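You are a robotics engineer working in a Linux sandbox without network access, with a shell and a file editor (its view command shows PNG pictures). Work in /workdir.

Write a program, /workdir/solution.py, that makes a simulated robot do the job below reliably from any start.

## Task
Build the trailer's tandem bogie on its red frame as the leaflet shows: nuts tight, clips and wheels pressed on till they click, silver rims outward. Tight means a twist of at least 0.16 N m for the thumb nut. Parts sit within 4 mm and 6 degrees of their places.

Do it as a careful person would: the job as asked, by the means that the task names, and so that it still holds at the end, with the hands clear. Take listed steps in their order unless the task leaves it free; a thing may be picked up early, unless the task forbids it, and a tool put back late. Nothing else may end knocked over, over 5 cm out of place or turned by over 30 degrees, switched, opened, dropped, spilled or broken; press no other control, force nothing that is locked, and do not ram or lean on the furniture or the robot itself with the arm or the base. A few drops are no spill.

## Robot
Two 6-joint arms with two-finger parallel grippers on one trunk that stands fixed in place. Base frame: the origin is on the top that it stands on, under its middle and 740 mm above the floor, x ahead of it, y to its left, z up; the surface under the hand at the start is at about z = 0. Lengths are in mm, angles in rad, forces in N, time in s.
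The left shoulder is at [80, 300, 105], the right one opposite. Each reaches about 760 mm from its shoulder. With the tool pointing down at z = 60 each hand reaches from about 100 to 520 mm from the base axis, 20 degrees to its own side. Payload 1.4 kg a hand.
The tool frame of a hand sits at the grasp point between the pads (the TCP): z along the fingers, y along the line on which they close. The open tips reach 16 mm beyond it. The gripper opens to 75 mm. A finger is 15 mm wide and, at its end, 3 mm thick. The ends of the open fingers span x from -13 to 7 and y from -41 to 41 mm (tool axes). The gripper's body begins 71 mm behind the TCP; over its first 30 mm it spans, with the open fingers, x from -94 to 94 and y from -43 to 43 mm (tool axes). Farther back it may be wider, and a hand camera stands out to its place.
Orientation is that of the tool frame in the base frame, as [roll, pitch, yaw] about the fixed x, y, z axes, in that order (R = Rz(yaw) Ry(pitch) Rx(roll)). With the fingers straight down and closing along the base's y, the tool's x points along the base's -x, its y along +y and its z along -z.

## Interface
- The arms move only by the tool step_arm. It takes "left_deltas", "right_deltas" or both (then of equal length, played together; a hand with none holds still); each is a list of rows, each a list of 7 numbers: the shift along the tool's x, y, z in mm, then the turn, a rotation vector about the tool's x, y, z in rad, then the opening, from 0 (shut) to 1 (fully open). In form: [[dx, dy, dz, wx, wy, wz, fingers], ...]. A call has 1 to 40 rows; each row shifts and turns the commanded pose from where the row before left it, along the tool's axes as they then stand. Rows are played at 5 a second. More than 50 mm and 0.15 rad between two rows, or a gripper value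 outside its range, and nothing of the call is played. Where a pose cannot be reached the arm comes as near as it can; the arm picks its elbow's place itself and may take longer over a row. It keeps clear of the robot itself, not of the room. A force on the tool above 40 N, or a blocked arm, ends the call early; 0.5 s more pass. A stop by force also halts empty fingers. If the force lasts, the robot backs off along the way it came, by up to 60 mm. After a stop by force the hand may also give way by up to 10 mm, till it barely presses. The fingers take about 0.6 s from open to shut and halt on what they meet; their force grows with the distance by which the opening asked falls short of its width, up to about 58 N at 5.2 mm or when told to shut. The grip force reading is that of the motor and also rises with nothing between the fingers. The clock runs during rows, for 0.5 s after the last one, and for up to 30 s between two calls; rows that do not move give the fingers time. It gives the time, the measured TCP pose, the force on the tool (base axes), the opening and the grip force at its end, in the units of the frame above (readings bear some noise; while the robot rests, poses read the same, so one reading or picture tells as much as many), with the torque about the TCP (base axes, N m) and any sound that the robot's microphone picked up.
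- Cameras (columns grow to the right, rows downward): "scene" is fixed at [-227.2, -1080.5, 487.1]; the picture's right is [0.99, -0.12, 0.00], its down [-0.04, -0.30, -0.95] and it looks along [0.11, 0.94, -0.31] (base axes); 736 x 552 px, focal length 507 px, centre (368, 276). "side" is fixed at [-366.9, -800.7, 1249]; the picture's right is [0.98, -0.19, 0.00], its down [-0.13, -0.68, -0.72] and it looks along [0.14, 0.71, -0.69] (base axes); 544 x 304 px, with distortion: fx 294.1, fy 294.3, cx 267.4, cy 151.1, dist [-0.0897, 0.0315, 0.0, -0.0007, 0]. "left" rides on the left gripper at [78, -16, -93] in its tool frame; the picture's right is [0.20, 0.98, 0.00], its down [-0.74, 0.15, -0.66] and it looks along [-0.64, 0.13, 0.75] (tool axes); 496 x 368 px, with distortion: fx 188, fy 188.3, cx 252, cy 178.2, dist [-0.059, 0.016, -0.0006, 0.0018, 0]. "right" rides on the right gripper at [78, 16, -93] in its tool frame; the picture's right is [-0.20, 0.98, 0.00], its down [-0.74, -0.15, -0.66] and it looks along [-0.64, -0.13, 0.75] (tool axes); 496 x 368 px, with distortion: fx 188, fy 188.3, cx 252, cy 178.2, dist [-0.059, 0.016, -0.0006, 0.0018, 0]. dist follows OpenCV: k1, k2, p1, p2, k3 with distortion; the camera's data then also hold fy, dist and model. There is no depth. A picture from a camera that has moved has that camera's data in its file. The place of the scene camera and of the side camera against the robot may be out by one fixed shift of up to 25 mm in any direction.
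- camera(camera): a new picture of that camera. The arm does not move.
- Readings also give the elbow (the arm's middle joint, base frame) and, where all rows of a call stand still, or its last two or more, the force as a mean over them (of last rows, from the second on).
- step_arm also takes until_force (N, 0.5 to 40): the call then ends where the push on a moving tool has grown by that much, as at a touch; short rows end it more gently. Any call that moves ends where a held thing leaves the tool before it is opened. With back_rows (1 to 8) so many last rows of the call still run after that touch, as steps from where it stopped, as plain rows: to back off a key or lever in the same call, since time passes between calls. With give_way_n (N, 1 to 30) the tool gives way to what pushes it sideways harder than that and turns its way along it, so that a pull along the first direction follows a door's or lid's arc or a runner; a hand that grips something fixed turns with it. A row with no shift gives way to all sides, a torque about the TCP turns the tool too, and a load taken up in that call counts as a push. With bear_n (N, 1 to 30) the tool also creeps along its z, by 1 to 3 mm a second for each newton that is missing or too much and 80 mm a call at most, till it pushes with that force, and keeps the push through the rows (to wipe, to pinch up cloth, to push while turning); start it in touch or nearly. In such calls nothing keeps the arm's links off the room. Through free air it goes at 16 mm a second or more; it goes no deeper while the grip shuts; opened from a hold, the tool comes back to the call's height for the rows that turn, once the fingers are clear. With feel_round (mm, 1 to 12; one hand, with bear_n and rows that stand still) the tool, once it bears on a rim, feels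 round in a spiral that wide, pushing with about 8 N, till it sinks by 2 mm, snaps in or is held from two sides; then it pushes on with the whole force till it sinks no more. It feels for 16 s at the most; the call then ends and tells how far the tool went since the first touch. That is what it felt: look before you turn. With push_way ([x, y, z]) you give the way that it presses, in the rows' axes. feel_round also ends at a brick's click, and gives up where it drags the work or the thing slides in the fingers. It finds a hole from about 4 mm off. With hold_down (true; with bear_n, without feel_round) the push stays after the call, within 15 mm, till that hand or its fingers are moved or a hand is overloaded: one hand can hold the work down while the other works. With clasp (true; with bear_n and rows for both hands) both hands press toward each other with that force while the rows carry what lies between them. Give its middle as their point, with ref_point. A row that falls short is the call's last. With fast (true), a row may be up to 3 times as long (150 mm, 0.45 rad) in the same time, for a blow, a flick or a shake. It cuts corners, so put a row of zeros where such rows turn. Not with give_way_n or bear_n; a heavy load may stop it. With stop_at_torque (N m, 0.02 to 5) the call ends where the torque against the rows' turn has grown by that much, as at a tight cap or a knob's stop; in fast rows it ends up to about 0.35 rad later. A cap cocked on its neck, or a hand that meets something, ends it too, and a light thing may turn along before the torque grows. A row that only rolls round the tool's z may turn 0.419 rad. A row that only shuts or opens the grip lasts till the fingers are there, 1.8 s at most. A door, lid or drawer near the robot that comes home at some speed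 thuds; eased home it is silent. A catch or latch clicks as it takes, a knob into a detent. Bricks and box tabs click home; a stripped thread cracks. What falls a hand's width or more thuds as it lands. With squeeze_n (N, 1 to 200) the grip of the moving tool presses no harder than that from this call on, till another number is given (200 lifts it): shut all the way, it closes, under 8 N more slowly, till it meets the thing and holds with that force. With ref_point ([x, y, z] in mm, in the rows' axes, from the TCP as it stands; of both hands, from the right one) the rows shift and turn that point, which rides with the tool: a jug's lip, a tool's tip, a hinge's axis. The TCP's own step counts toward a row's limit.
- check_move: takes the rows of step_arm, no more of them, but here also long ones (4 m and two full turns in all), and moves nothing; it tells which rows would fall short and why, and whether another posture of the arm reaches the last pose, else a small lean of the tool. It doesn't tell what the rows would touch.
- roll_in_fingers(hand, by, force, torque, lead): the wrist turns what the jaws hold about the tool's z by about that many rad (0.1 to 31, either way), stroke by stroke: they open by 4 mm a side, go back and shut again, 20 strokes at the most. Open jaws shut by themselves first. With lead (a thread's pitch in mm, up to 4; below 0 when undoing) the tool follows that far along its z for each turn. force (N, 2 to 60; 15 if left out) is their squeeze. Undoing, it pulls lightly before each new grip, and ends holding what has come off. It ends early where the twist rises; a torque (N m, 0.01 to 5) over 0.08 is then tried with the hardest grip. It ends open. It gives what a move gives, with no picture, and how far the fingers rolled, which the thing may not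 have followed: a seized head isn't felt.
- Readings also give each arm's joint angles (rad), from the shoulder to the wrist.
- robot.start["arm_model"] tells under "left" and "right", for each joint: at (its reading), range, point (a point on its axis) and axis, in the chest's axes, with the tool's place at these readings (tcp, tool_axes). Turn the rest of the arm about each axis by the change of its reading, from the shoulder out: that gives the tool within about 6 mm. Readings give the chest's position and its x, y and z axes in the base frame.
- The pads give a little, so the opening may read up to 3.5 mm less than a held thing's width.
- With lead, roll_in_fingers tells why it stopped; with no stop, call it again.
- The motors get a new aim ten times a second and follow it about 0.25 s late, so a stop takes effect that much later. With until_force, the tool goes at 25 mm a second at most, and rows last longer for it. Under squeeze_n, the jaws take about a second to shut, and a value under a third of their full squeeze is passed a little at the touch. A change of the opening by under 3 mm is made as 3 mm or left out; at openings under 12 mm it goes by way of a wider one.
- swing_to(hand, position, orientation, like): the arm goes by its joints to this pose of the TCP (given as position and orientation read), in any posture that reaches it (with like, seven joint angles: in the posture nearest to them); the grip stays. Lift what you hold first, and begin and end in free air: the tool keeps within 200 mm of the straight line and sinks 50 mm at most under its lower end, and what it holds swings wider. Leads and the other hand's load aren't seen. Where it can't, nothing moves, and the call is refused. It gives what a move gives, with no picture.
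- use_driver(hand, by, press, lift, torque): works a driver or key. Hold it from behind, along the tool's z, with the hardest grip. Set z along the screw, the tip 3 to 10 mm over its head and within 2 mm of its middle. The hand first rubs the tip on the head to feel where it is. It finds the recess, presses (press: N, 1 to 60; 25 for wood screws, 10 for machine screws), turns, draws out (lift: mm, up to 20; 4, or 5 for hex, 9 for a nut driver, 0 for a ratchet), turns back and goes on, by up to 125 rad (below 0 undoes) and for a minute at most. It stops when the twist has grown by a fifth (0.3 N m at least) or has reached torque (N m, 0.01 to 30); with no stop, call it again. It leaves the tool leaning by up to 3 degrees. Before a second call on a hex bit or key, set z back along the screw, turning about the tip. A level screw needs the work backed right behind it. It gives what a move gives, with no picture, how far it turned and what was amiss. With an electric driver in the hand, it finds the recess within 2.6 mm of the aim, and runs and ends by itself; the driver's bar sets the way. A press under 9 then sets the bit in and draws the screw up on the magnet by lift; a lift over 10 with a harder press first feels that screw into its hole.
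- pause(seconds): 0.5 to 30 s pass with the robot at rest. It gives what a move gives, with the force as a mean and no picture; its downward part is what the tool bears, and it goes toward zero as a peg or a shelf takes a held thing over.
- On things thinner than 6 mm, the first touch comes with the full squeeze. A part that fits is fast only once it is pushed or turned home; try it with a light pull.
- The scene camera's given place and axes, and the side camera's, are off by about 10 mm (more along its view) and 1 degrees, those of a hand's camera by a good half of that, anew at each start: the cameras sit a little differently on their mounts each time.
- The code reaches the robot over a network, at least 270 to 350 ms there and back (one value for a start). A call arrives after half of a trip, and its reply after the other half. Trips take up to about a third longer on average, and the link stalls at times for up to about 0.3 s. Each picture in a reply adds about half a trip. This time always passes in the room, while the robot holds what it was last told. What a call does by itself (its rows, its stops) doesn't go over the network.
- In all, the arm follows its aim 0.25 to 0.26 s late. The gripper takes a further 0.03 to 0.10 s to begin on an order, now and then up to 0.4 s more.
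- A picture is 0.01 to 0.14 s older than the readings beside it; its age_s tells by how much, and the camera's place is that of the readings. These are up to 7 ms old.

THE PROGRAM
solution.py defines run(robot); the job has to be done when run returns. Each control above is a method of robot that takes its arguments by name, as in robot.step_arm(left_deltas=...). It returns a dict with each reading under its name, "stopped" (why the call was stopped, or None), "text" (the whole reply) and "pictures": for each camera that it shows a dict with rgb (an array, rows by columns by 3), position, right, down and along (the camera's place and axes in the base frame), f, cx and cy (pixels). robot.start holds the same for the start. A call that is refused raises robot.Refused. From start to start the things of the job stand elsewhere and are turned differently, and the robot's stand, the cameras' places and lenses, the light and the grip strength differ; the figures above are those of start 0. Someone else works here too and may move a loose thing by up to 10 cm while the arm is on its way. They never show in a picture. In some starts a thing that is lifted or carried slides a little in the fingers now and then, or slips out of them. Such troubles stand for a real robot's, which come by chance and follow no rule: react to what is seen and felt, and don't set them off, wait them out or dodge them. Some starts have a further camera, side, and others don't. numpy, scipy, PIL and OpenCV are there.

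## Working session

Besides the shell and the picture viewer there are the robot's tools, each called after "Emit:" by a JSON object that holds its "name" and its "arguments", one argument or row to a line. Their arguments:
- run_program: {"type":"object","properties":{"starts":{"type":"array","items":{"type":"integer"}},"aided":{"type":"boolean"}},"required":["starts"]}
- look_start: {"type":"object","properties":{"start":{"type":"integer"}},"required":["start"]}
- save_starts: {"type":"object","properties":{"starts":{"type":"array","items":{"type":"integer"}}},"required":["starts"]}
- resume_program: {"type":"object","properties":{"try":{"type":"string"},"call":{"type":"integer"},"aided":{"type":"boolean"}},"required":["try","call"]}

Start 0 reads:
t: 0.0
left_position: [396.4, 295.8, 127.2]
left_orientation: [-3.135, -0.009, -3.14]
left_force: [0.3, 0.1, 0.1]
left_wrist_torque: [-0.02, -0.07, 0.03]
left_opening: 75.0
left_gripper_force: 0.0
left_joint angles: [0.007, 0.435, 0.0, 1.286, 1.428, 1.564, 0.009]
left_elbow: [190.9, 299.2, 344.1]
right_position: [396.8, -295.9, 124.0]
right_orientation: [3.133, -0.018, -3.128]
right_force: [-0.5, 0.4, 0.3]
right_wrist_torque: [0.01, -0.02, -0.02]
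right_opening: 75.0
right_gripper_force: 0.1
right_joint angles: [0.009, 0.445, 0.0, 1.286, 1.428, 1.562, -0.005]
right_elbow: [193.0, -299.2, 342.9]
chest position: [0.1, 0.1, 104.9]
chest axes: [[1.0, 0.0, 0.0], [0.0, 1.0, 0.0], [0.0, 0.0, 1.0]]
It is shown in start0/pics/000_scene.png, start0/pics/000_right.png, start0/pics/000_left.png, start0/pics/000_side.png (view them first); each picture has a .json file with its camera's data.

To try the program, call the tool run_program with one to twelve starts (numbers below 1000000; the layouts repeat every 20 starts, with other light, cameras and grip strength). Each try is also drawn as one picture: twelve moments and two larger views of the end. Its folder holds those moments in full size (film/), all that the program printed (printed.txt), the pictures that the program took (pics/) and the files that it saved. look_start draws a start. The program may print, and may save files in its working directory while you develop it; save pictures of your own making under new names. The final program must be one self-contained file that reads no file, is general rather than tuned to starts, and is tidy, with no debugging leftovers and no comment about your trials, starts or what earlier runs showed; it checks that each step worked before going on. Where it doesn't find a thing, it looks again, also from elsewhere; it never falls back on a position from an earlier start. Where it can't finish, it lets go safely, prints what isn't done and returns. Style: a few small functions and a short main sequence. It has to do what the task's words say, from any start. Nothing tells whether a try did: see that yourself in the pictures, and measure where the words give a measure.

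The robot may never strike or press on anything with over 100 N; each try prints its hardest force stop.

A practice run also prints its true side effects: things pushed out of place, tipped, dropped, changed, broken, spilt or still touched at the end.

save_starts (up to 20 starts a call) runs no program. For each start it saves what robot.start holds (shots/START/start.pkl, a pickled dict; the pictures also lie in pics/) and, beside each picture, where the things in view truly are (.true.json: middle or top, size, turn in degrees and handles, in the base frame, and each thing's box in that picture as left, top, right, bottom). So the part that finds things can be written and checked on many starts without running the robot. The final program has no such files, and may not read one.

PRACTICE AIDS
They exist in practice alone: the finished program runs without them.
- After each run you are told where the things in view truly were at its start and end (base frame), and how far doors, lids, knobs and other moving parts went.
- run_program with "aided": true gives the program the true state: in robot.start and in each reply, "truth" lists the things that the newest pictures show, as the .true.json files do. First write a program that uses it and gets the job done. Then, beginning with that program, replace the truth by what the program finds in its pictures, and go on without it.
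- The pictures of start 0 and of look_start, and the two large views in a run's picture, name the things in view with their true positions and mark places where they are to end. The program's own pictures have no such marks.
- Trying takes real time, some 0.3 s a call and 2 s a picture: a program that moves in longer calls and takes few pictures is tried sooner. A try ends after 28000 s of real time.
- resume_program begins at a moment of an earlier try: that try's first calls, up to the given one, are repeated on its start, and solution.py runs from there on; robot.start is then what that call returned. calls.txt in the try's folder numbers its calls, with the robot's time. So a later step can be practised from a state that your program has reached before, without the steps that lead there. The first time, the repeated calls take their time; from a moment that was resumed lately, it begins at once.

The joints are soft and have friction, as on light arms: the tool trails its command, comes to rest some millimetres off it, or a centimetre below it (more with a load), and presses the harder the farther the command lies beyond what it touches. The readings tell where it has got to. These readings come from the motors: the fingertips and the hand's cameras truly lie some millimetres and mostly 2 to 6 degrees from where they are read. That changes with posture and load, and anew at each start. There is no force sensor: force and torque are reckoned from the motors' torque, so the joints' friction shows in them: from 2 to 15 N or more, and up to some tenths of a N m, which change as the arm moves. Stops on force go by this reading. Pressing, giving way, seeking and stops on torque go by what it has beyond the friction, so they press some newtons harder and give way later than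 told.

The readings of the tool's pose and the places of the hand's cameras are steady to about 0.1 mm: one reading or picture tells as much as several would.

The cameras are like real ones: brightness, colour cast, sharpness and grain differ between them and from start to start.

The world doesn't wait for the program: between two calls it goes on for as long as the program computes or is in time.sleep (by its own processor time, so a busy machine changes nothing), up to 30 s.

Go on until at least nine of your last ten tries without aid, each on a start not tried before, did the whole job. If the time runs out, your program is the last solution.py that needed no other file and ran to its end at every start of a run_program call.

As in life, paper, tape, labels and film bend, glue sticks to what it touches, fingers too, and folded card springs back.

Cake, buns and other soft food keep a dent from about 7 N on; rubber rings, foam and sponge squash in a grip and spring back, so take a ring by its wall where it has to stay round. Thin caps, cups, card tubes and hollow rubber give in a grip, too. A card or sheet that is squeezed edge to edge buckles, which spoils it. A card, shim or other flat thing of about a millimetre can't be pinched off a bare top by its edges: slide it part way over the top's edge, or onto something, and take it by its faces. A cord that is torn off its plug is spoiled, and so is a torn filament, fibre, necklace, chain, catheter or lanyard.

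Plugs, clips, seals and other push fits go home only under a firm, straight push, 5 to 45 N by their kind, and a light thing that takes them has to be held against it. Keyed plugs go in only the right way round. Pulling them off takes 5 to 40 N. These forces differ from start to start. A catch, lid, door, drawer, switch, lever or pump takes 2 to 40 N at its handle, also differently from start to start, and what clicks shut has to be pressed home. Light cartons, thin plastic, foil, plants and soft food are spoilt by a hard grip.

```bash
cd /workdir; ls -laR . | head -50; cat start0/pics/*.json; nproc; free -g; python3 -V; python3 -c "import cv2, scipy, numpy; print(cv2.__version__, scipy.__version__, numpy.__version__)"
```

```text
.:
total 16
drwxr-xr-x  4 agent agent 4096 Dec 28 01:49 .
drwxr-xr-x 22 root  root  4096 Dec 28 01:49 ..
drwxr-xr-x  2 agent agent 4096 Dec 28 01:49 pics
drwxr-xr-x  3 agent agent 4096 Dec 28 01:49 start0

./pics:
total 8
drwxr-xr-x 2 agent agent 4096 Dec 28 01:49 .
drwxr-xr-x 4 agent agent 4096 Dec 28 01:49 ..

./start0:
total 12
drwxr-xr-x 3 agent agent 4096 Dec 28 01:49 .
drwxr-xr-x 4 agent agent 4096 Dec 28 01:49 ..
drwxr-xr-x 2 agent agent 4096 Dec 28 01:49 pics

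./start0/pics:
total 1316
drwxr-xr-x 2 agent agent   4096 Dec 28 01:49 .
drwxr-xr-x 3 agent agent   4096 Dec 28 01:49 ..
-rw-r--r-- 1 agent agent    271 Jan  1  1970 000_left.json
-rw-r--r-- 1 agent agent 281923 Jan  1  1970 000_left.png
-rw-r--r-- 1 agent agent    274 Jan  1  1970 000_right.json
-rw-r--r-- 1 agent agent 268473 Jan  1  1970 000_right.png
-rw-r--r-- 1 agent agent    196 Jan  1  1970 000_scene.json
-rw-r--r-- 1 agent agent 507080 Jan  1  1970 000_scene.png
-rw-r--r-- 1 agent agent    274 Jan  1  1970 000_side.json
-rw-r--r-- 1 agent agent 260958 Jan  1  1970 000_side.png
{"position": [320.1, 280.1, 221.1], "right": [-0.2068, 0.9783, -0.0068], "down": [0.743, 0.1615, 0.6495], "along": [0.6365, 0.1293, -0.7603], "f": 188.0, "cx": 252.0, "cy": 178.2, "fy": 188.3, "dist": [-0.059, 0.016, -0.0006, 0.0018, 0], "model": "radial", "age_s": 0.04}{"position": [319.9, -281.3, 220.3], "right": [0.1877, 0.9822, 0.0042], "down": [0.7521, -0.1465, 0.6426], "along": [0.6317, -0.1175, -0.7662], "f": 188.0, "cx": 252.0, "cy": 178.2, "fy": 188.3, "dist": [-0.059, 0.016, -0.0006, 0.0018, 0], "model": "radial", "age_s": 0.022}{"position": [-227.2, -1080.5, 487.1], "right": [0.9928, -0.1196, 0.0], "down": [-0.0367, -0.3048, -0.9517], "along": [0.1138, 0.9449, -0.307], "f": 506.8, "cx": 368.0, "cy": 276.0, "age_s": 0.06}{"position": [-366.9, -800.7, 1249.0], "right": [0.9818, -0.1898, 0.0], "down": [-0.1308, -0.6766, -0.7246], "along": [0.1375, 0.7114, -0.6892], "f": 294.1, "cx": 267.4, "cy": 151.1, "fy": 294.3, "dist": [-0.0897, 0.0315, 0.0, -0.0007, 0], "model": "radial", "age_s": 0.089}2
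               total        used        free      shared  buff/cache   available
Mem:               3           0           3           0           0           3
Swap:              0           0           0
Python 3.13.15
4.12.0 1.16.1 2.3.5
```

View /workdir/start0/pics/000_scene.png

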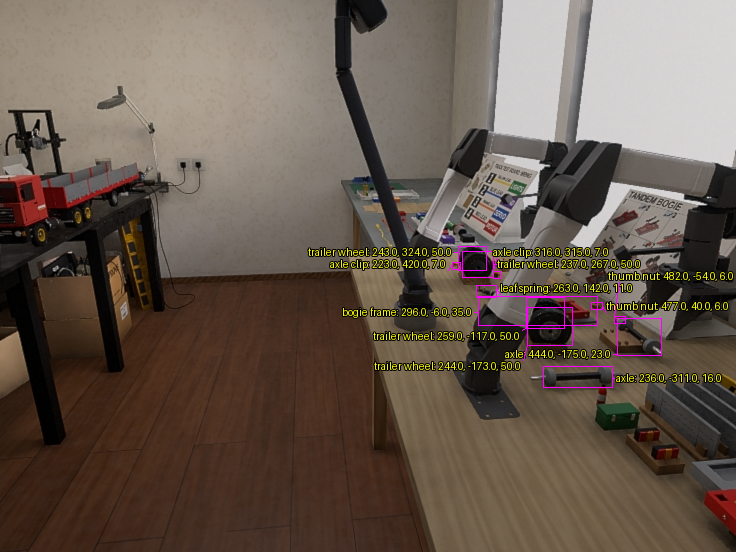

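View /workdir/start0/pics/000_right.png

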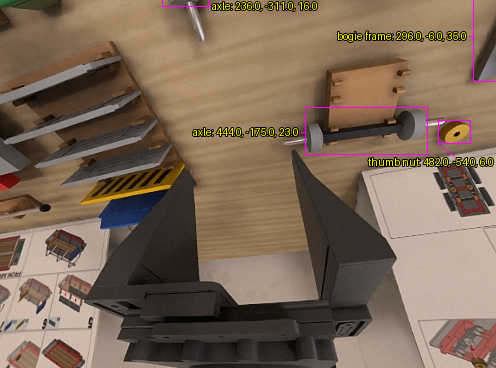

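View /workdir/start0/pics/000_left.png

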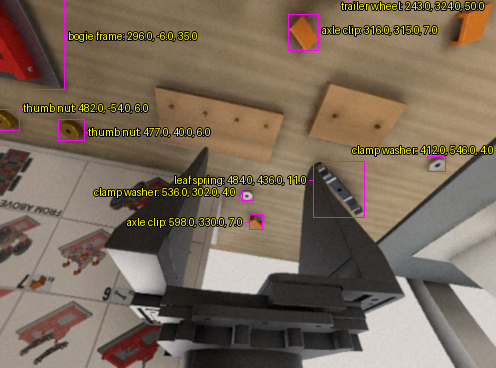

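View /workdir/start0/pics/000_side.png

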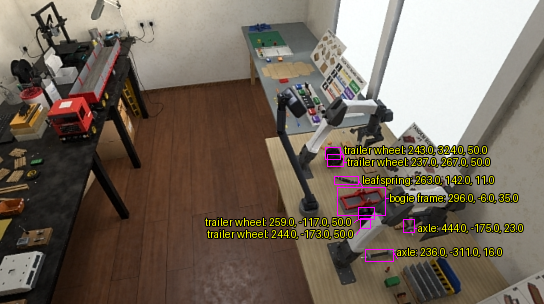

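Emit:
{"name": "save_starts", "arguments": {
  "starts": [0,1,2,3,4,5,6,7,8,9,10,11,12,13,14,15,16,17,18,19]
}}

```text
shots/0: start.pkl, pics/000_scene.true.json, pics/000_right.true.json, pics/000_left.true.json, pics/000_side.true.json
shots/1: start.pkl, pics/000_scene.true.json, pics/000_right.true.json, pics/000_left.true.json, pics/000_side.true.json
shots/2: start.pkl, pics/000_scene.true.json, pics/000_right.true.json, pics/000_left.true.json, pics/000_side.true.json
shots/3: start.pkl, pics/000_scene.true.json, pics/000_right.true.json, pics/000_left.true.json, pics/000_side.true.json
shots/4: start.pkl, pics/000_scene.true.json, pics/000_right.true.json, pics/000_left.true.json, pics/000_side.true.json
shots/5: start.pkl, pics/000_scene.true.json, pics/000_right.true.json, pics/000_left.true.json, pics/000_side.true.json
shots/6: start.pkl, pics/000_scene.true.json, pics/000_right.true.json, pics/000_left.true.json, pics/000_side.true.json
shots/7: start.pkl, pics/000_scene.true.json, pics/000_right.true.json, pics/000_left.true.json, pics/000_side.true.json
shots/8: start.pkl, pics/000_scene.true.json, pics/000_right.true.json, pics/000_left.true.json, pics/000_side.true.json
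shots/9: start.pkl, pics/000_scene.true.json, pics/000_right.true.json, pics/000_left.true.json, pics/000_side.true.json
shots/10: start.pkl, pics/000_scene.true.json, pics/000_right.true.json, pics/000_left.true.json, pics/000_side.true.json
shots/11: start.pkl, pics/000_scene.true.json, pics/000_right.true.json, pics/000_left.true.json, pics/000_side.true.json
shots/12: start.pkl, pics/000_scene.true.json, pics/000_right.true.json, pics/000_left.true.json, pics/000_side.true.json
shots/13: start.pkl, pics/000_scene.true.json, pics/000_right.true.json, pics/000_left.true.json, pics/000_side.true.json
shots/14: start.pkl, pics/000_scene.true.json, pics/000_right.true.json, pics/000_left.true.json, pics/000_side.true.json
shots/15: start.pkl, pics/000_scene.true.json, pics/000_right.true.json, pics/000_left.true.json, pics/000_side.true.json
shots/16: start.pkl, pics/000_scene.true.json, pics/000_right.true.json, pics/000_left.true.json, pics/000_side.true.json
shots/17: start.pkl, pics/000_scene.true.json, pics/000_right.true.json, pics/000_left.true.json, pics/000_side.true.json
shots/18: start.pkl, pics/000_scene.true.json, pics/000_right.true.json, pics/000_left.true.json, pics/000_side.true.json
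shots/19: start.pkl, pics/000_scene.true.json, pics/000_right.true.json, pics/000_left.true.json, pics/000_side.true.json
```

```bash
cd /workdir; cat shots/0/pics/000_scene.true.json; echo; python3 -c "
import pickle
d=pickle.load(open('shots/0/start.pkl','rb'))
for k,v in d.items():
    if k=='pictures':
        for c,p in v.items(): print(c,{a:(b if a!='rgb' else b.shape) for a,b in p.items()})
    else: print(k, repr(v)[:2500])
"
```

```text
{"time_s": 0.0, "things": [{"name": "bogie frame", "centre": [296.0, -6.0, 35.0], "size": [110.0, 250.0, 70.0], "yaw": -89.0, "tilt": 0, "foot_top_z": [0.0, 70.0], "box": [478, 296, 597, 325]}, {"name": "leaf spring", "centre": [484.0, 436.0, 11.0], "size": [14.0, 128.0, 22.0], "yaw": 146.0, "tilt": 0, "foot_top_z": [0.0, 23.0]}, {"name": "clamp washer", "centre": [536.0, 302.0, 4.0], "size": [18.0, 18.0, 8.0], "yaw": 71.0, "tilt": 0, "foot_top_z": [0.0, 8.0]}, {"name": "leaf spring", "centre": [263.0, 142.0, 11.0], "size": [14.0, 128.0, 22.0], "yaw": 58.0, "tilt": 0, "foot_top_z": [0.0, 23.0], "box": [476, 285, 496, 297]}, {"name": "clamp washer", "centre": [412.0, 546.0, 4.0], "size": [18.0, 18.0, 8.0], "yaw": 48.0, "tilt": 0, "foot_top_z": [0.0, 8.0]}, {"name": "axle", "centre": [236.0, -311.0, 16.0], "size": [120.0, 32.0, 32.0], "yaw": -2.0, "tilt": 0, "foot_top_z": [0.0, 32.0], "box": [543, 366, 612, 387]}, {"name": "axle", "centre": [444.0, -175.0, 23.0], "size": [120.0, 32.0, 32.0], "yaw": -95.0, "tilt": 0, "foot_top_z": [7.0, 39.0], "box": [617, 318, 661, 355]}, {"name": "thumb nut", "centre": [477.0, 40.0, 6.0], "size": [25.0, 25.0, 11.0], "yaw": -29.0, "tilt": 0, "foot_top_z": [0.0, 11.0], "box": [591, 302, 602, 309]}, {"name": "thumb nut", "centre": [482.0, -54.0, 6.0], "size": [25.0, 25.0, 11.0], "yaw": 23.0, "tilt":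 0, "foot_top_z": [0.0, 11.0], "box": [614, 316, 625, 323]}, {"name": "trailer wheel", "centre": [243.0, 324.0, 50.0], "size": [86.0, 86.0, 26.0], "yaw": -96.0, "tilt": 90, "foot_top_z": [7.0, 93.0], "box": [458, 246, 486, 270]}, {"name": "trailer wheel", "centre": [259.0, -117.0, 50.0], "size": [86.0, 86.0, 26.0], "yaw": -105.0, "tilt": 90, "foot_top_z": [7.0, 93.0], "box": [526, 297, 564, 328]}, {"name": "trailer wheel", "centre": [237.0, 267.0, 50.0], "size": [86.0, 86.0, 26.0], "yaw": -96.0, "tilt": 90, "foot_top_z": [7.0, 93.0], "box": [462, 251, 493, 277]}, {"name": "trailer wheel", "centre": [244.0, -173.0, 50.0], "size": [86.0, 86.0, 26.0], "yaw": -105.0, "tilt": 90, "foot_top_z": [7.0, 93.0], "box": [527, 307, 572, 345]}, {"name": "axle clip", "centre": [316.0, 315.0, 7.0], "size": [14.0, 24.0, 15.0], "yaw": -34.0, "tilt": 0, "foot_top_z": [0.0, 15.0], "box": [493, 271, 500, 278]}, {"name": "axle clip", "centre": [223.0, 420.0, 7.0], "size": [14.0, 24.0, 15.0], "yaw": -148.0, "tilt": 0, "foot_top_z": [0.0, 15.0], "box": [452, 262, 460, 269]}, {"name": "axle clip", "centre": [598.0, 330.0, 7.0], "size": [14.0, 24.0, 15.0], "yaw": 138.0, "tilt": 0, "foot_top_z": [0.0, 15.0]}]}
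stopped None
text 't: 0.0\nleft_position: [396.4, 295.8, 127.2]\nleft_orientation: [-3.135, -0.009, -3.14]\nleft_force: [0.3, 0.1, 0.1]\nleft_wrist_torque: [-0.02, -0.07, 0.03]\nleft_opening: 75.0\nleft_gripper_force: 0.0\nleft_joint angles: [0.007, 0.435, 0.0, 1.286, 1.428, 1.564, 0.009]\nleft_elbow: [190.9, 299.2, 344.1]\nright_position: [396.8, -295.9, 124.0]\nright_orientation: [3.133, -0.018, -3.128]\nright_force: [-0.5, 0.4, 0.3]\nright_wrist_torque: [0.01, -0.02, -0.02]\nright_opening: 75.0\nright_gripper_force: 0.1\nright_joint angles: [0.009, 0.445, 0.0, 1.286, 1.428, 1.562, -0.005]\nright_elbow: [193.0, -299.2, 342.9]\nchest position: [0.1, 0.1, 104.9]\nchest axes: [[1.0, 0.0, 0.0], [0.0, 1.0, 0.0], [0.0, 0.0, 1.0]]'
t 0.0
left_position [396.4, 295.8, 127.2]
left_orientation [-3.135, -0.009, -3.14]
left_force [0.3, 0.1, 0.1]
left_wrist_torque [-0.02, -0.07, 0.03]
left_opening 75.0
left_gripper_force 0.0
left_joint angles [0.007, 0.435, 0.0, 1.286, 1.428, 1.564, 0.009]
left_elbow [190.9, 299.2, 344.1]
right_position [396.8, -295.9, 124.0]
right_orientation [3.133, -0.018, -3.128]
right_force [-0.5, 0.4, 0.3]
right_wrist_torque [0.01, -0.02, -0.02]
right_opening 75.0
right_gripper_force 0.1
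right_joint angles [0.009, 0.445, 0.0, 1.286, 1.428, 1.562, -0.005]
right_elbow [193.0, -299.2, 342.9]
chest position [0.1, 0.1, 104.9]
chest axes [[1.0, 0.0, 0.0], [0.0, 1.0, 0.0], [0.0, 0.0, 1.0]]
scene {'position': array([ -227.2, -1080.5,   487.1]), 'right': array([ 0.9928, -0.1196,  0.    ]), 'down': array([-0.0367, -0.3048, -0.9517]), 'along': array([ 0.1138,  0.9449, -0.307 ]), 'f': 506.8, 'cx': 368.0, 'cy': 276.0, 'age_s': 0.06, 'rgb': (552, 736, 3)}
right {'position': array([ 319.9, -281.3,  220.3]), 'right': array([0.1877, 0.9822, 0.0042]), 'down': array([ 0.7521, -0.1465,  0.6426]), 'along': array([ 0.6317, -0.1175, -0.7662]), 'f': 188.0, 'cx': 252.0, 'cy': 178.2, 'fy': 188.3, 'dist': array([-0.059 ,  0.016 , -0.0006,  0.0018,  0.    ]), 'model': 'radial', 'age_s': 0.022, 'rgb': (368, 496, 3)}
left {'position': array([320.1, 280.1, 221.1]), 'right': array([-0.2068,  0.9783, -0.0068]), 'down': array([0.743 , 0.1615, 0.6495]), 'along': array([ 0.6365,  0.1293, -0.7603]), 'f': 188.0, 'cx': 252.0, 'cy': 178.2, 'fy': 188.3, 'dist': array([-0.059 ,  0.016 , -0.0006,  0.0018,  0.    ]), 'model': 'radial', 'age_s': 0.04, 'rgb': (368, 496, 3)}
side {'position': array([-366.9, -800.7, 1249. ]), 'right': array([ 0.9818, -0.1898,  0.    ]), 'down': array([-0.1308, -0.6766, -0.7246]), 'along': array([ 0.1375,  0.7114, -0.6892]), 'f': 294.1, 'cx': 267.4, 'cy': 151.1, 'fy': 294.3, 'dist': array([-0.0897,  0.0315,  0.    , -0.0007,  0.    ]), 'model': 'radial', 'age_s': 0.089, 'rgb': (304, 544, 3)}
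arm_model {'left': {'at': [0.0075, 0.43476, 0.0, 1.28648, 1.42855, 1.56329, 0.00908], 'range': [[-2.58309, 3.01942], [-1.53589, 2.05949], [0.0, 0.0], [0.03491, 3.05433], [-1.53589, 1.53589], [0.03491, 3.10669], [-2.05949, 2.05949]], 'point': [[60.0, 300.0, -40.9], [80.0, 299.8, 0.0], [80.0, 299.8, 0.0], [191.2, 299.0, 239.5], [442.4, 297.1, 262.1], [481.3, 296.8, 187.8], [441.5, 296.9, 152.8]], 'axis': [[0.0, 0.0, -1.0], [0.0075, 1.0, 0.0], [0.0, 0.0, 0.0], [0.0075, 1.0, 0.0], [0.0075, 1.0, 0.0], [0.9999, -0.0075, -0.0081], [0.0082, 0.0075, 0.9999]], 'slides': [False, False, False, False, False, False, False], 'tcp': [396.5, 295.8, 22.2], 'tool_axes': [[-1.0, -0.0016, 0.0082], [-0.0016, 1.0, -0.0075], [-0.0082, -0.0075, -0.9999]]}, 'right': {'at': [0.00855, 0.44436, 0.0, 1.28631, 1.42803, 1.56224, -0.00489], 'range': [[-2.58309, 3.01942], [-1.53589, 2.05949], [0.0, 0.0], [0.03491, 3.05433], [-1.53589, 1.53589], [0.03491, 3.10669], [-2.05949, 2.05949]], 'point': [[60.0, -300.0, -40.9], [80.0, -299.8, 0.0], [80.0, -299.8, 0.0], [193.5, -298.8, 238.4], [444.9, -296.7, 258.6], [483.1, -296.4, 183.9], [443.0, -296.4, 149.3]], 'axis': [[0.0, 0.0, 1.0], [-0.0085, 1.0, 0.0], [0.0, 0.0, 0.0], [-0.0085, 1.0, 0.0], [-0.0085, 1.0, 0.0], [-0.9998, -0.0085, 0.0172], [-0.0173, 0.0085, -0.9998]], 'slides': [False, False, False, False, False, False, False], 'tcp': [396.8, -295.9, 19.1], 'tool_axes': [[-0.9998, -0.0133, 0.0172], [-0.0132, 0.9999, 0.0087], [-0.0173, 0.0085, -0.9998]]}}
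```

```bash
cd /workdir; mkdir -p dev; cat > dev/layouts.py <<'E'
import json,glob,cv2,numpy as np,pickle
ims=[]
for s in range(20):
    th={}
    for f in glob.glob(f'shots/{s}/pics/*.true.json'):
        for t in json.load(open(f))['things']:
            th[(t['name'],tuple(t['centre']))]=t
    im=np.full((330,480,3),255,np.uint8)
    P=lambda x,y:(int(240-y/3),int(300-x/3))
    col={'bogie frame':(0,0,255),'leaf spring':(0,0,0),'clamp washer':(150,150,150),'axle':(255,0,0),'thumb nut':(0,200,200),'trailer wheel':(0,128,0),'axle clip':(0,128,255)}
    cnt={}
    for (n,c),t in th.items():
        cnt[n]=cnt.get(n,0)+1
        a=np.radians(t['yaw']);sx,sy=t['size'][:2]
        if n=='trailer wheel': sx,sy=(26,86) if t['tilt']>45 else (86,86)
        pts=[P(c[0]+np.cos(a)*u*sx/2-np.sin(a)*v*sy/2,c[1]+np.sin(a)*u*sx/2+np.cos(a)*v*sy/2) for u,v in[(1,1),(1,-1),(-1,-1),(-1,1)]]
        cv2.polylines(im,[np.array(pts)],True,col.get(n,(255,0,255)),2)
    for y in(300,-300): cv2.circle(im,P(60,y),8,(0,0,0),1)
    for x in range(0,800,200): cv2.line(im,P(x,700),P(x,-700),(220,220,220),1)
    cv2.putText(im,str(s),(5,20),0,.7,(0,0,0),2)
    cv2.rectangle(im,(0,0),(479,329),(0,0,0),1)
    ims.append(im)
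    d=pickle.load(open(f'shots/{s}/start.pkl','rb'))
    fr=[t for t in th.values() if t['name']=='bogie frame']
    print(s,list(cnt.items()) if len(cnt)!=7 else [cnt[k] for k in col],[ (f['centre'],f['yaw'],f['size']) for f in fr], d['left_position'],list(d['pictures']), d['chest position'])
cv2.imwrite('dev/lay.png',np.vstack([np.hstack(ims[i*4:i*4+4]) for i in range(5)]))
E
python3 dev/layouts.py
```

```text
0 [1, 2, 2, 2, 2, 4, 3] [([296.0, -6.0, 35.0], -89.0, [110.0, 250.0, 70.0])] [396.4, 295.8, 127.2] ['scene', 'right', 'left', 'side'] [0.1, 0.1, 104.9]
1 [('bogie frame', 1), ('leaf spring', 2), ('clamp washer', 1), ('axle', 2), ('thumb nut', 2), ('trailer wheel', 4), ('axle clip', 1), ('spring rest', 1), ('axle rest', 1), ('wheel cradle', 1)] [([370.0, -70.0, 35.0], -90.0, [110.0, 250.0, 70.0])] [396.7, 295.1, 123.3] ['scene', 'right', 'left', 'side'] [-0.1, -0.0, 105.0]
2 [('bogie frame', 1), ('leaf spring', 2), ('clamp washer', 2), ('axle', 2), ('thumb nut', 1), ('trailer wheel', 4), ('axle clip', 3), ('axle rest', 1)] [([191.0, -101.0, 35.0], 16.0, [110.0, 250.0, 70.0])] [397.0, 295.8, 128.3] ['scene', 'right', 'left', 'side'] [0.0, 0.1, 105.1]
3 [1, 2, 2, 2, 2, 4, 3] [([362.0, -78.0, 35.0], -87.0, [110.0, 250.0, 70.0])] [392.5, 295.9, 121.4] ['scene', 'right', 'left', 'side'] [0.1, -0.1, 105.0]
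4 [1, 2, 2, 2, 2, 4, 3] [([309.0, -134.0, 35.0], 117.0, [110.0, 250.0, 70.0])] [396.8, 295.6, 125.9] ['scene', 'right', 'left', 'side'] [-0.1, -0.0, 105.0]
5 [('bogie frame', 1), ('leaf spring', 2), ('axle', 2), ('thumb nut', 2), ('trailer wheel', 4), ('axle clip', 2), ('peg board', 1), ('wheel cradle', 1), ('model fire extinguisher', 1)] [([401.0, 66.0, 35.0], -82.0, [110.0, 250.0, 70.0])] [397.8, 294.7, 114.0] ['scene', 'right', 'left', 'side'] [0.1, 0.0, 105.1]
6 [1, 2, 2, 2, 1, 4, 4] [([241.0, -81.0, 35.0], 119.0, [110.0, 250.0, 70.0])] [397.2, 295.2, 127.3] ['scene', 'right', 'left', 'side'] [-0.1, -0.0, 105.0]
7 [1, 2, 2, 2, 1, 4, 4] [([277.0, -17.0, 35.0], -93.0, [110.0, 250.0, 70.0])] [397.7, 295.2, 108.3] ['scene', 'right', 'left', 'side'] [-0.1, -0.2, 105.0]
8 [1, 2, 1, 2, 2, 4, 4] [([453.0, -30.0, 35.0], -4.0, [110.0, 250.0, 70.0])] [397.2, 295.5, 126.2] ['scene', 'right', 'left', 'side'] [-0.0, 0.0, 105.1]
9 [1, 2, 2, 2, 2, 4, 3] [([254.0, -120.0, 35.0], 80.0, [110.0, 250.0, 70.0])] [396.5, 295.6, 127.5] ['scene', 'right', 'left', 'side'] [-0.2, -0.3, 105.0]
10 [('bogie frame', 1), ('leaf spring', 2), ('clamp washer', 2), ('axle', 2), ('thumb nut', 1), ('trailer wheel', 4), ('axle clip', 1), ('spring rest', 1), ('axle rest', 1), ('wheel cradle', 1)] [([370.0, -70.0, 35.0], -90.0, [110.0, 250.0, 70.0])] [397.1, 295.2, 129.5] ['scene', 'right', 'left', 'side'] [-0.0, 0.0, 105.1]
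11 [('bogie frame', 1), ('leaf spring', 2), ('clamp washer', 1), ('axle', 2), ('thumb nut', 2), ('trailer wheel', 4), ('axle clip', 3), ('peg board', 1)] [([462.0, 13.0, 35.0], -176.0, [110.0, 250.0, 70.0])] [396.9, 295.4, 127.5] ['scene', 'right', 'left', 'side'] [-0.0, -0.1, 105.2]
12 [('bogie frame', 1), ('leaf spring', 2), ('clamp washer', 1), ('axle', 2), ('thumb nut', 1), ('trailer wheel', 4), ('axle clip', 2), ('spring rest', 1), ('axle rest', 1), ('peg board', 1)] [([370.0, -70.0, 35.0], -90.0, [110.0, 250.0, 70.0])] [398.0, 298.7, 113.2] ['scene', 'right', 'left', 'side'] [-0.1, 0.1, 105.0]
13 [1, 2, 2, 2, 2, 4, 3] [([304.0, -75.0, 35.0], 94.0, [110.0, 250.0, 70.0])] [391.7, 295.8, 119.1] ['scene', 'right', 'left', 'side'] [-0.1, 0.0, 105.0]
14 [('bogie frame', 1), ('leaf spring', 2), ('clamp washer', 1), ('axle', 2), ('thumb nut', 1), ('trailer wheel', 4), ('axle clip', 4), ('spring rest', 1)] [([198.0, -22.0, 35.0], 178.0, [110.0, 250.0, 70.0])] [397.1, 295.6, 121.4] ['scene', 'right', 'left', 'side'] [0.2, 0.0, 105.3]
15 [('bogie frame', 1), ('leaf spring', 2), ('clamp washer', 1), ('axle', 2), ('thumb nut', 1), ('trailer wheel', 4), ('axle clip', 3), ('spring rest', 1), ('axle rest', 1)] [([346.0, -66.0, 35.0], 93.0, [110.0, 250.0, 70.0])] [396.6, 296.2, 132.5] ['scene', 'right', 'left', 'side'] [-0.0, 0.0, 105.0]
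16 [('bogie frame', 1), ('leaf spring', 2), ('clamp washer', 1), ('axle', 2), ('thumb nut', 1), ('trailer wheel', 4), ('axle clip', 3), ('spring rest', 1), ('wheel cradle', 1)] [([370.0, -20.0, 35.0], -90.0, [110.0, 250.0, 70.0])] [396.1, 295.8, 121.5] ['scene', 'right', 'left', 'side'] [0.1, 0.1, 104.9]
17 [('bogie frame', 1), ('leaf spring', 2), ('axle', 2), ('thumb nut', 2), ('trailer wheel', 4), ('axle clip', 3), ('spring rest', 1), ('axle rest', 1)] [([387.0, -25.0, 35.0], 96.0, [110.0, 250.0, 70.0])] [398.9, 295.5, 120.3] ['scene', 'right', 'left', 'side'] [0.1, 0.1, 104.9]Traceback (most recent call last):
  File "/workdir/dev/layouts.py", line 25, in <module>
    print(s,list(cnt.items()) if len(cnt)!=7 else [cnt[k] for k in col],[ (f['centre'],f['yaw'],f['size']) for f in fr], d['left_position'],list(d['pictures']), d['chest position'])
                                                   ~~~^^^
KeyError: 'clamp washer'
```

View /workdir/dev/lay.png

```text
The path /workdir/dev/lay.png does not exist. Please provide a valid path.
```

```bash
cd /workdir; sed -i 's/^    print(s,list.*$/    print(s,[cnt.get(k,0) for k in col],[(f["centre"],f["yaw"]) for f in fr]) if s>17 else 0/' dev/layouts.py; python3 dev/layouts.py
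```

```text
18 [1, 2, 0, 2, 2, 4, 4] [([273.0, -113.0, 35.0], 106.0)]
19 [1, 2, 2, 2, 1, 4, 4] [([370.0, -77.0, 35.0], -89.0)]
```

View /workdir/dev/lay.png

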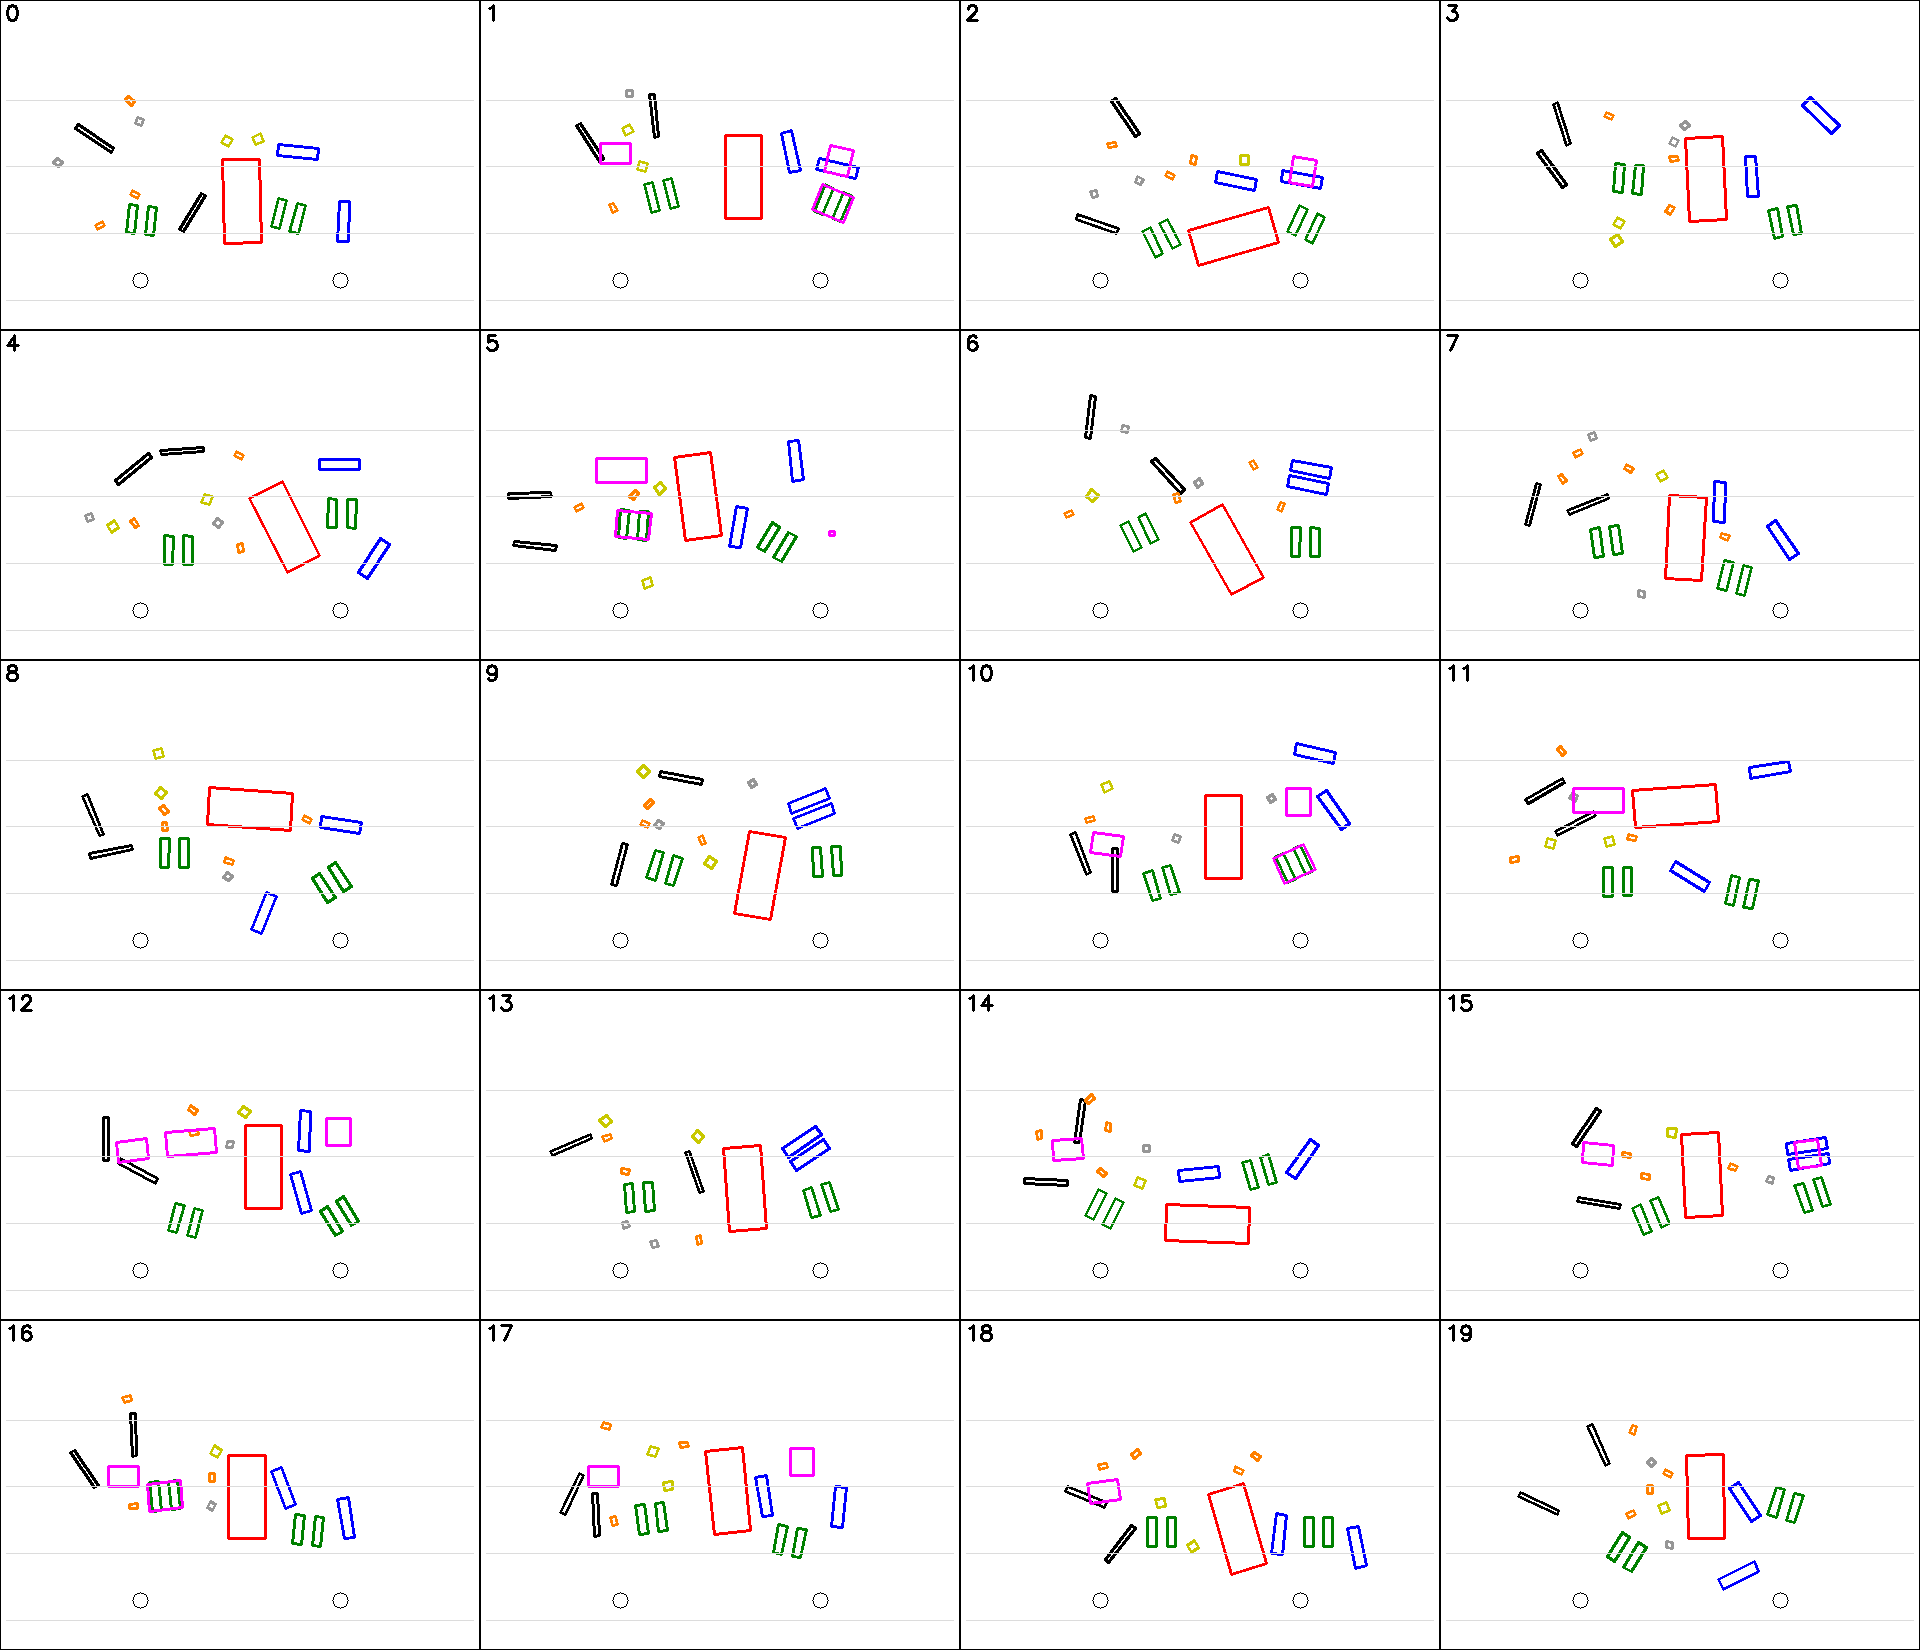

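```bash
cd /workdir; ls pics | head; ls shots/0/pics; cat > dev/crop.py <<'E'
import sys,cv2,numpy as np
# usage: crop.py out scale file[:x0,y0,x1,y1][:r] ...
out=sys.argv[1]; sc=float(sys.argv[2]); cols=int(sys.argv[3]); ims=[]
for a in sys.argv[4:]:
    p=a.split(':'); im=cv2.imread(p[0])
    for q in p[1:]:
        if q=='r': im=im[::-1,::-1]
        elif q=='g': im=(255*(im/255.)**.6).astype(np.uint8)
        elif q:
            x0,y0,x1,y1=map(int,q.split(',')); im=im[y0:y1,x0:x1]
    ims.append(cv2.resize(im,None,fx=sc,fy=sc,interpolation=cv2.INTER_CUBIC if sc>1 else cv2.INTER_AREA))
h=max(i.shape[0] for i in ims); w=max(i.shape[1] for i in ims)
rows=(len(ims)+cols-1)//cols
o=np.zeros((h*rows,w*cols,3),np.uint8)
for k,i in enumerate(ims): o[k//cols*h:k//cols*h+i.shape[0],k%cols*w:k%cols*w+i.shape[1]]=i
cv2.imwrite(out,o)
E
python3 dev/crop.py dev/v.png 3 1 shots/0/pics/000_scene.png:420,140,736,420
```

```text
000_left.json
000_left.png
000_left.true.json
000_right.json
000_right.png
000_right.true.json
000_scene.json
000_scene.png
000_scene.true.json
000_side.json
000_side.png
000_side.true.json
```

View /workdir/dev/v.png

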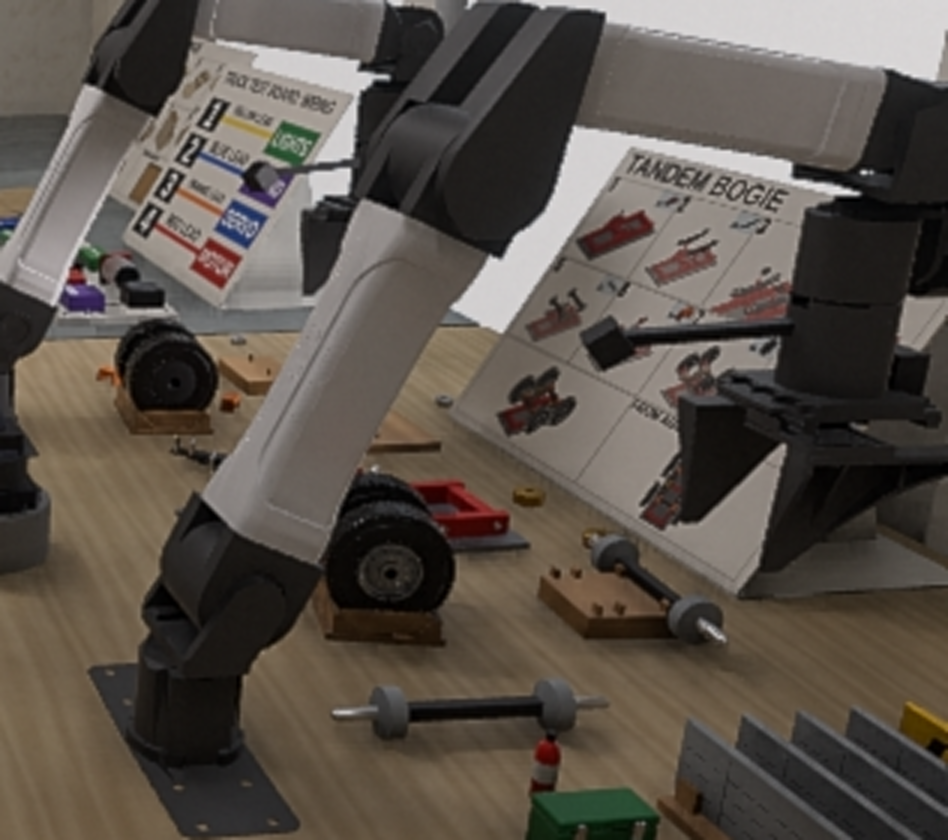

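```bash
cd /workdir; cat > dev/xlib.py <<'E'
import numpy as np, cv2, pickle, os, time
from scipy.spatial.transform import Rotation as Rot
np.set_printoptions(precision=2, suppress=True, linewidth=200)
def rpy(o): return Rot.from_euler('xyz', o).as_matrix()
def rv(v): return Rot.from_rotvec(v).as_matrix()
def logR(R): return Rot.from_matrix(R).as_rotvec()
DOWN = np.diag([-1., 1, -1])
def Rz(a): return rv([0,0,np.radians(a)])
def Ry(a): return rv([0,np.radians(a),0])
def Rx(a): return rv([np.radians(a),0,0])
class Arm:
    def __init__(s, robot, side):
        s.r, s.side = robot, side
        s.last = robot.start
        s.p = np.array(s.last[side+'_position']); s.R = rpy(s.last[side+'_orientation']); s.g = s.last[side+'_opening']/75
    def meas(s): return np.array(s.last[s.side+'_position']), rpy(s.last[s.side+'_orientation'])
    def rows(s, p, R, g, mm=40, rad=.14):
        n = int(max(1, np.ceil(np.linalg.norm(p-s.p)/mm), np.ceil(np.linalg.norm(logR(s.R.T@R))/rad)))
        w = logR(s.R.T@R)/n; d = (p-s.p)/n; Rk = s.R; out=[]
        for k in range(n):
            out.append([*(Rk.T@d), *w, g]); Rk = Rk@rv(w)
        return [[float(v) for v in r] for r in out]
    def go(s, p=None, R=None, g=None, mm=40, rad=.14, **kw):
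        p = s.p if p is None else np.array(p, float); R = s.R if R is None else R; g = s.g if g is None else g
        rows = s.rows(p, R, g, mm, rad)
        s.last = s.r.step_arm(**{s.side+'_deltas': rows}, **kw)
        s.p, s.R, s.g = p, R, g
        mp, mR = s.meas()
        print(s.side, 'cmd', p, 'err', mp-p, np.degrees(logR(mR@R.T)), 'F', s.last[s.side+'_force'], 'stop', s.last['stopped'], 't', s.last['t'], list(s.last.get('pictures',{})))
        return s.last
E
cat > dev/e1.py <<'E'
def run(robot):
    print(os.getcwd(), os.listdir('.'), os.path.exists('/workdir/dev'), os.cpu_count())
    print([a for a in dir(robot) if not a.startswith('_')])
    L, R = Arm(robot,'left'), Arm(robot,'right')
    r = R.go([380,-200,250], DOWN)
    print(r['text']); print(r.keys())
    R.go([400,-60,230], Rz(0)@Ry(-15)@DOWN)
    r=robot.camera(camera='right'); print(r['text'], r.keys())
    R.go([480,-60,200], Rz(0)@Ry(-15)@DOWN)
    robot.camera(camera='right')
    R.go([480,60,200], Rz(0)@Ry(-15)@DOWN)
    robot.camera(camera='right')
    R.go([330,-6,200], Rz(0)@Ry(20)@DOWN)
    robot.camera(camera='right')
    R.go([330,-6,120], Rz(0)@Ry(10)@DOWN)
    robot.camera(camera='right')
    R.go()
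    R.go()
    print(R.last['truth'])
E
cat dev/xlib.py dev/e1.py > solution.py
```

```text
(no output)
```

Emit:
{"name": "run_program", "arguments": {
  "starts": [0],
  "aided": true
}}

```text
start 0: the program ran to its end; ended at 13 s after 13 calls; force stops 0; side effects: none; picture: runs/002_start0/film.png
truly, at the start (base frame, mm): bogie frame middle [296.0, -6.0, 35.0], turned -89.0 degrees; leaf spring middle [484.0, 436.0, 11.0], turned 146.0 degrees; clamp washer middle [536.0, 302.0, 4.0], turned 71.0 degrees; leaf spring middle [263.0, 142.0, 11.0], turned 58.0 degrees; clamp washer middle [412.0, 546.0, 4.0], turned 48.0 degrees; axle middle [236.0, -311.0, 16.0], turned -2.0 degrees; axle middle [444.0, -175.0, 23.0], turned -95.0 degrees; thumb nut middle [477.0, 40.0, 6.0], turned -29.0 degrees; thumb nut middle [482.0, -54.0, 6.0], turned 23.0 degrees; trailer wheel middle [243.0, 324.0, 50.0], turned -96.0 degrees; trailer wheel middle [259.0, -117.0, 50.0], turned -105.0 degrees; trailer wheel middle [237.0, 267.0, 50.0], turned -96.0 degrees; trailer wheel middle [244.0, -173.0, 50.0], turned -105.0 degrees; axle clip middle [316.0, 315.0, 7.0], turned -34.0 degrees; axle clip middle [223.0, 420.0, 7.0], turned -148.0 degrees; axle clip middle [598.0, 330.0, 7.0], turned 138.0 degrees
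truly, at the end (base frame, mm): bogie frame middle [296.0, -6.0, 35.0], turned -89.0 degrees; leaf spring middle [484.0, 436.0, 11.0], turned 146.0 degrees; clamp washer middle [536.0, 302.0, 4.0], turned 71.0 degrees; leaf spring middle [263.0, 142.0, 11.0], turned 58.0 degrees; clamp washer middle [412.0, 546.0, 4.0], turned 48.0 degrees; axle middle [236.0, -311.0, 16.0], turned -2.0 degrees; axle middle [444.0, -175.0, 23.0], turned -95.0 degrees; thumb nut middle [477.0, 40.0, 6.0], turned -29.0 degrees; thumb nut middle [482.0, -54.0, 6.0], turned 23.0 degrees; trailer wheel middle [243.0, 324.0, 50.0], turned -96.0 degrees; trailer wheel middle [259.0, -117.0, 50.0], turned -105.0 degrees; trailer wheel middle [237.0, 267.0, 50.0], turned -96.0 degrees; trailer wheel middle [244.0, -173.0, 50.0], turned -105.0 degrees; axle clip middle [316.0, 315.0, 7.0], turned -34.0 degrees; axle clip middle [223.0, 420.0, 7.0], turned -148.0 degrees; axle clip middle [598.0, 330.0, 7.0], turned 138.0 degrees
  -6. 120.] err [147.6 -64.2 -94.6] [  0.89 -24.26   0.51] F [4.0, 2.8, 1.1] stop None t 10.4 []
right cmd [330.  -6. 120.] err [147.7 -64.1 -94.5] [  0.89 -24.38   0.51] F [5.5, 4.1, 1.1] stop None t 12.0 []
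right cmd [330.  -6. 120.] err [147.6 -64.1 -94.5] [  0.89 -24.38   0.51] F [5.2, 2.6, -0.3] stop None t 13.2 []
[{'name': 'bogie frame', 'centre': [296.0, -6.0, 35.0], 'size': [110.0, 250.0, 70.0], 'yaw': -89.0, 'tilt': 0, 'foot_top_z': [0.0, 70.0]}, {'name': 'leaf spring', 'centre': [484.0, 436.0, 11.0], 'size': [14.0, 128.0, 22.0], 'yaw': 146.0, 'tilt': 0, 'foot_top_z': [0.0, 23.0]}, {'name': 'clamp washer', 'centre': [536.0, 302.0, 4.0], 'size': [18.0, 18.0, 8.0], 'yaw': 71.0, 'tilt': 0, 'foot_top_z': [0.0, 8.0]}, {'name': 'leaf spring', 'centre': [263.0, 142.0, 11.0], 'size': [14.0, 128.0, 22.0], 'yaw': 58.0, 'tilt': 0, 'foot_top_z': [0.0, 23.0]}, {'name': 'clamp washer', 'centre': [412.0, 546.0, 4.0], 'size': [18.0, 18.0, 8.0], 'yaw': 48.0, 'tilt': 0, 'foot_top_z': [0.0, 8.0]}, {'name': 'axle', 'centre': [236.0, -311.0, 16.0], 'size': [120.0, 32.0, 32.0], 'yaw': -2.0, 'tilt': 0, 'foot_top_z': [0.0, 32.0]}, {'name': 'axle', 'centre': [444.0, -175.0, 23.0], 'size': [120.0, 32.0, 32.0], 'yaw': -95.0, 'tilt': 0, 'foot_top_z': [7.0, 39.0]}, {'name': 'thumb nut', 'centre': [477.0, 40.0, 6.0], 'size': [25.0, 25.0, 11.0], 'yaw': -29.0, 'tilt': 0, 'foot_top_z': [0.0, 11.0]}, {'name': 'thumb nut', 'centre': [482.0, -54.0, 6.0], 'size': [25.0, 25.0, 11.0], 'yaw': 23.0, 'tilt': 0, 'foot_top_z': [0.0, 11.0]}, {'name': 'trailer wheel', 'centre': [243.0, 324.0, 50.0], 'size': [86.0, 86.0, 26.0], 'yaw': -96.0, 'tilt': 90, 'foot_top_z': [7.0, 93.0]}, {'name': 'trailer wheel', 'centre': [259.0, -117.0, 50.0], 'size': [86.0, 86.0, 26.0], 'yaw': -105.0, 'tilt': 90, 'foot_top_z': [7.0, 93.0]}, {'name': 'trailer wheel', 'centre': [237.0, 267.0, 50.0], 'size': [86.0, 86.0, 26.0], 'yaw': -96.0, 'tilt': 90, 'foot_top_z': [7.0, 93.0]}, {'name': 'trailer wheel', 'centre': [244.0, -173.0, 50.0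], 'size': [86.0, 86.0, 26.0], 'yaw': -105.0, 'tilt': 90, 'foot_top_z': [7.0, 93.0]}, {'name': 'axle clip', 'centre': [316.0, 315.0, 7.0], 'size': [14.0, 24.0, 15.0], 'yaw': -34.0, 'tilt': 0, 'foot_top_z': [0.0, 15.0]}, {'name': 'axle clip', 'centre': [223.0, 420.0, 7.0], 'size': [14.0, 24.0, 15.0], 'yaw': -148.0, 'tilt': 0, 'foot_top_z': [0.0, 15.0]}, {'name': 'axle clip', 'centre': [598.0, 330.0, 7.0], 'size': [14.0, 24.0, 15.0], 'yaw': 138.0, 'tilt': 0, 'foot_top_z': [0.0, 15.0]}]
```

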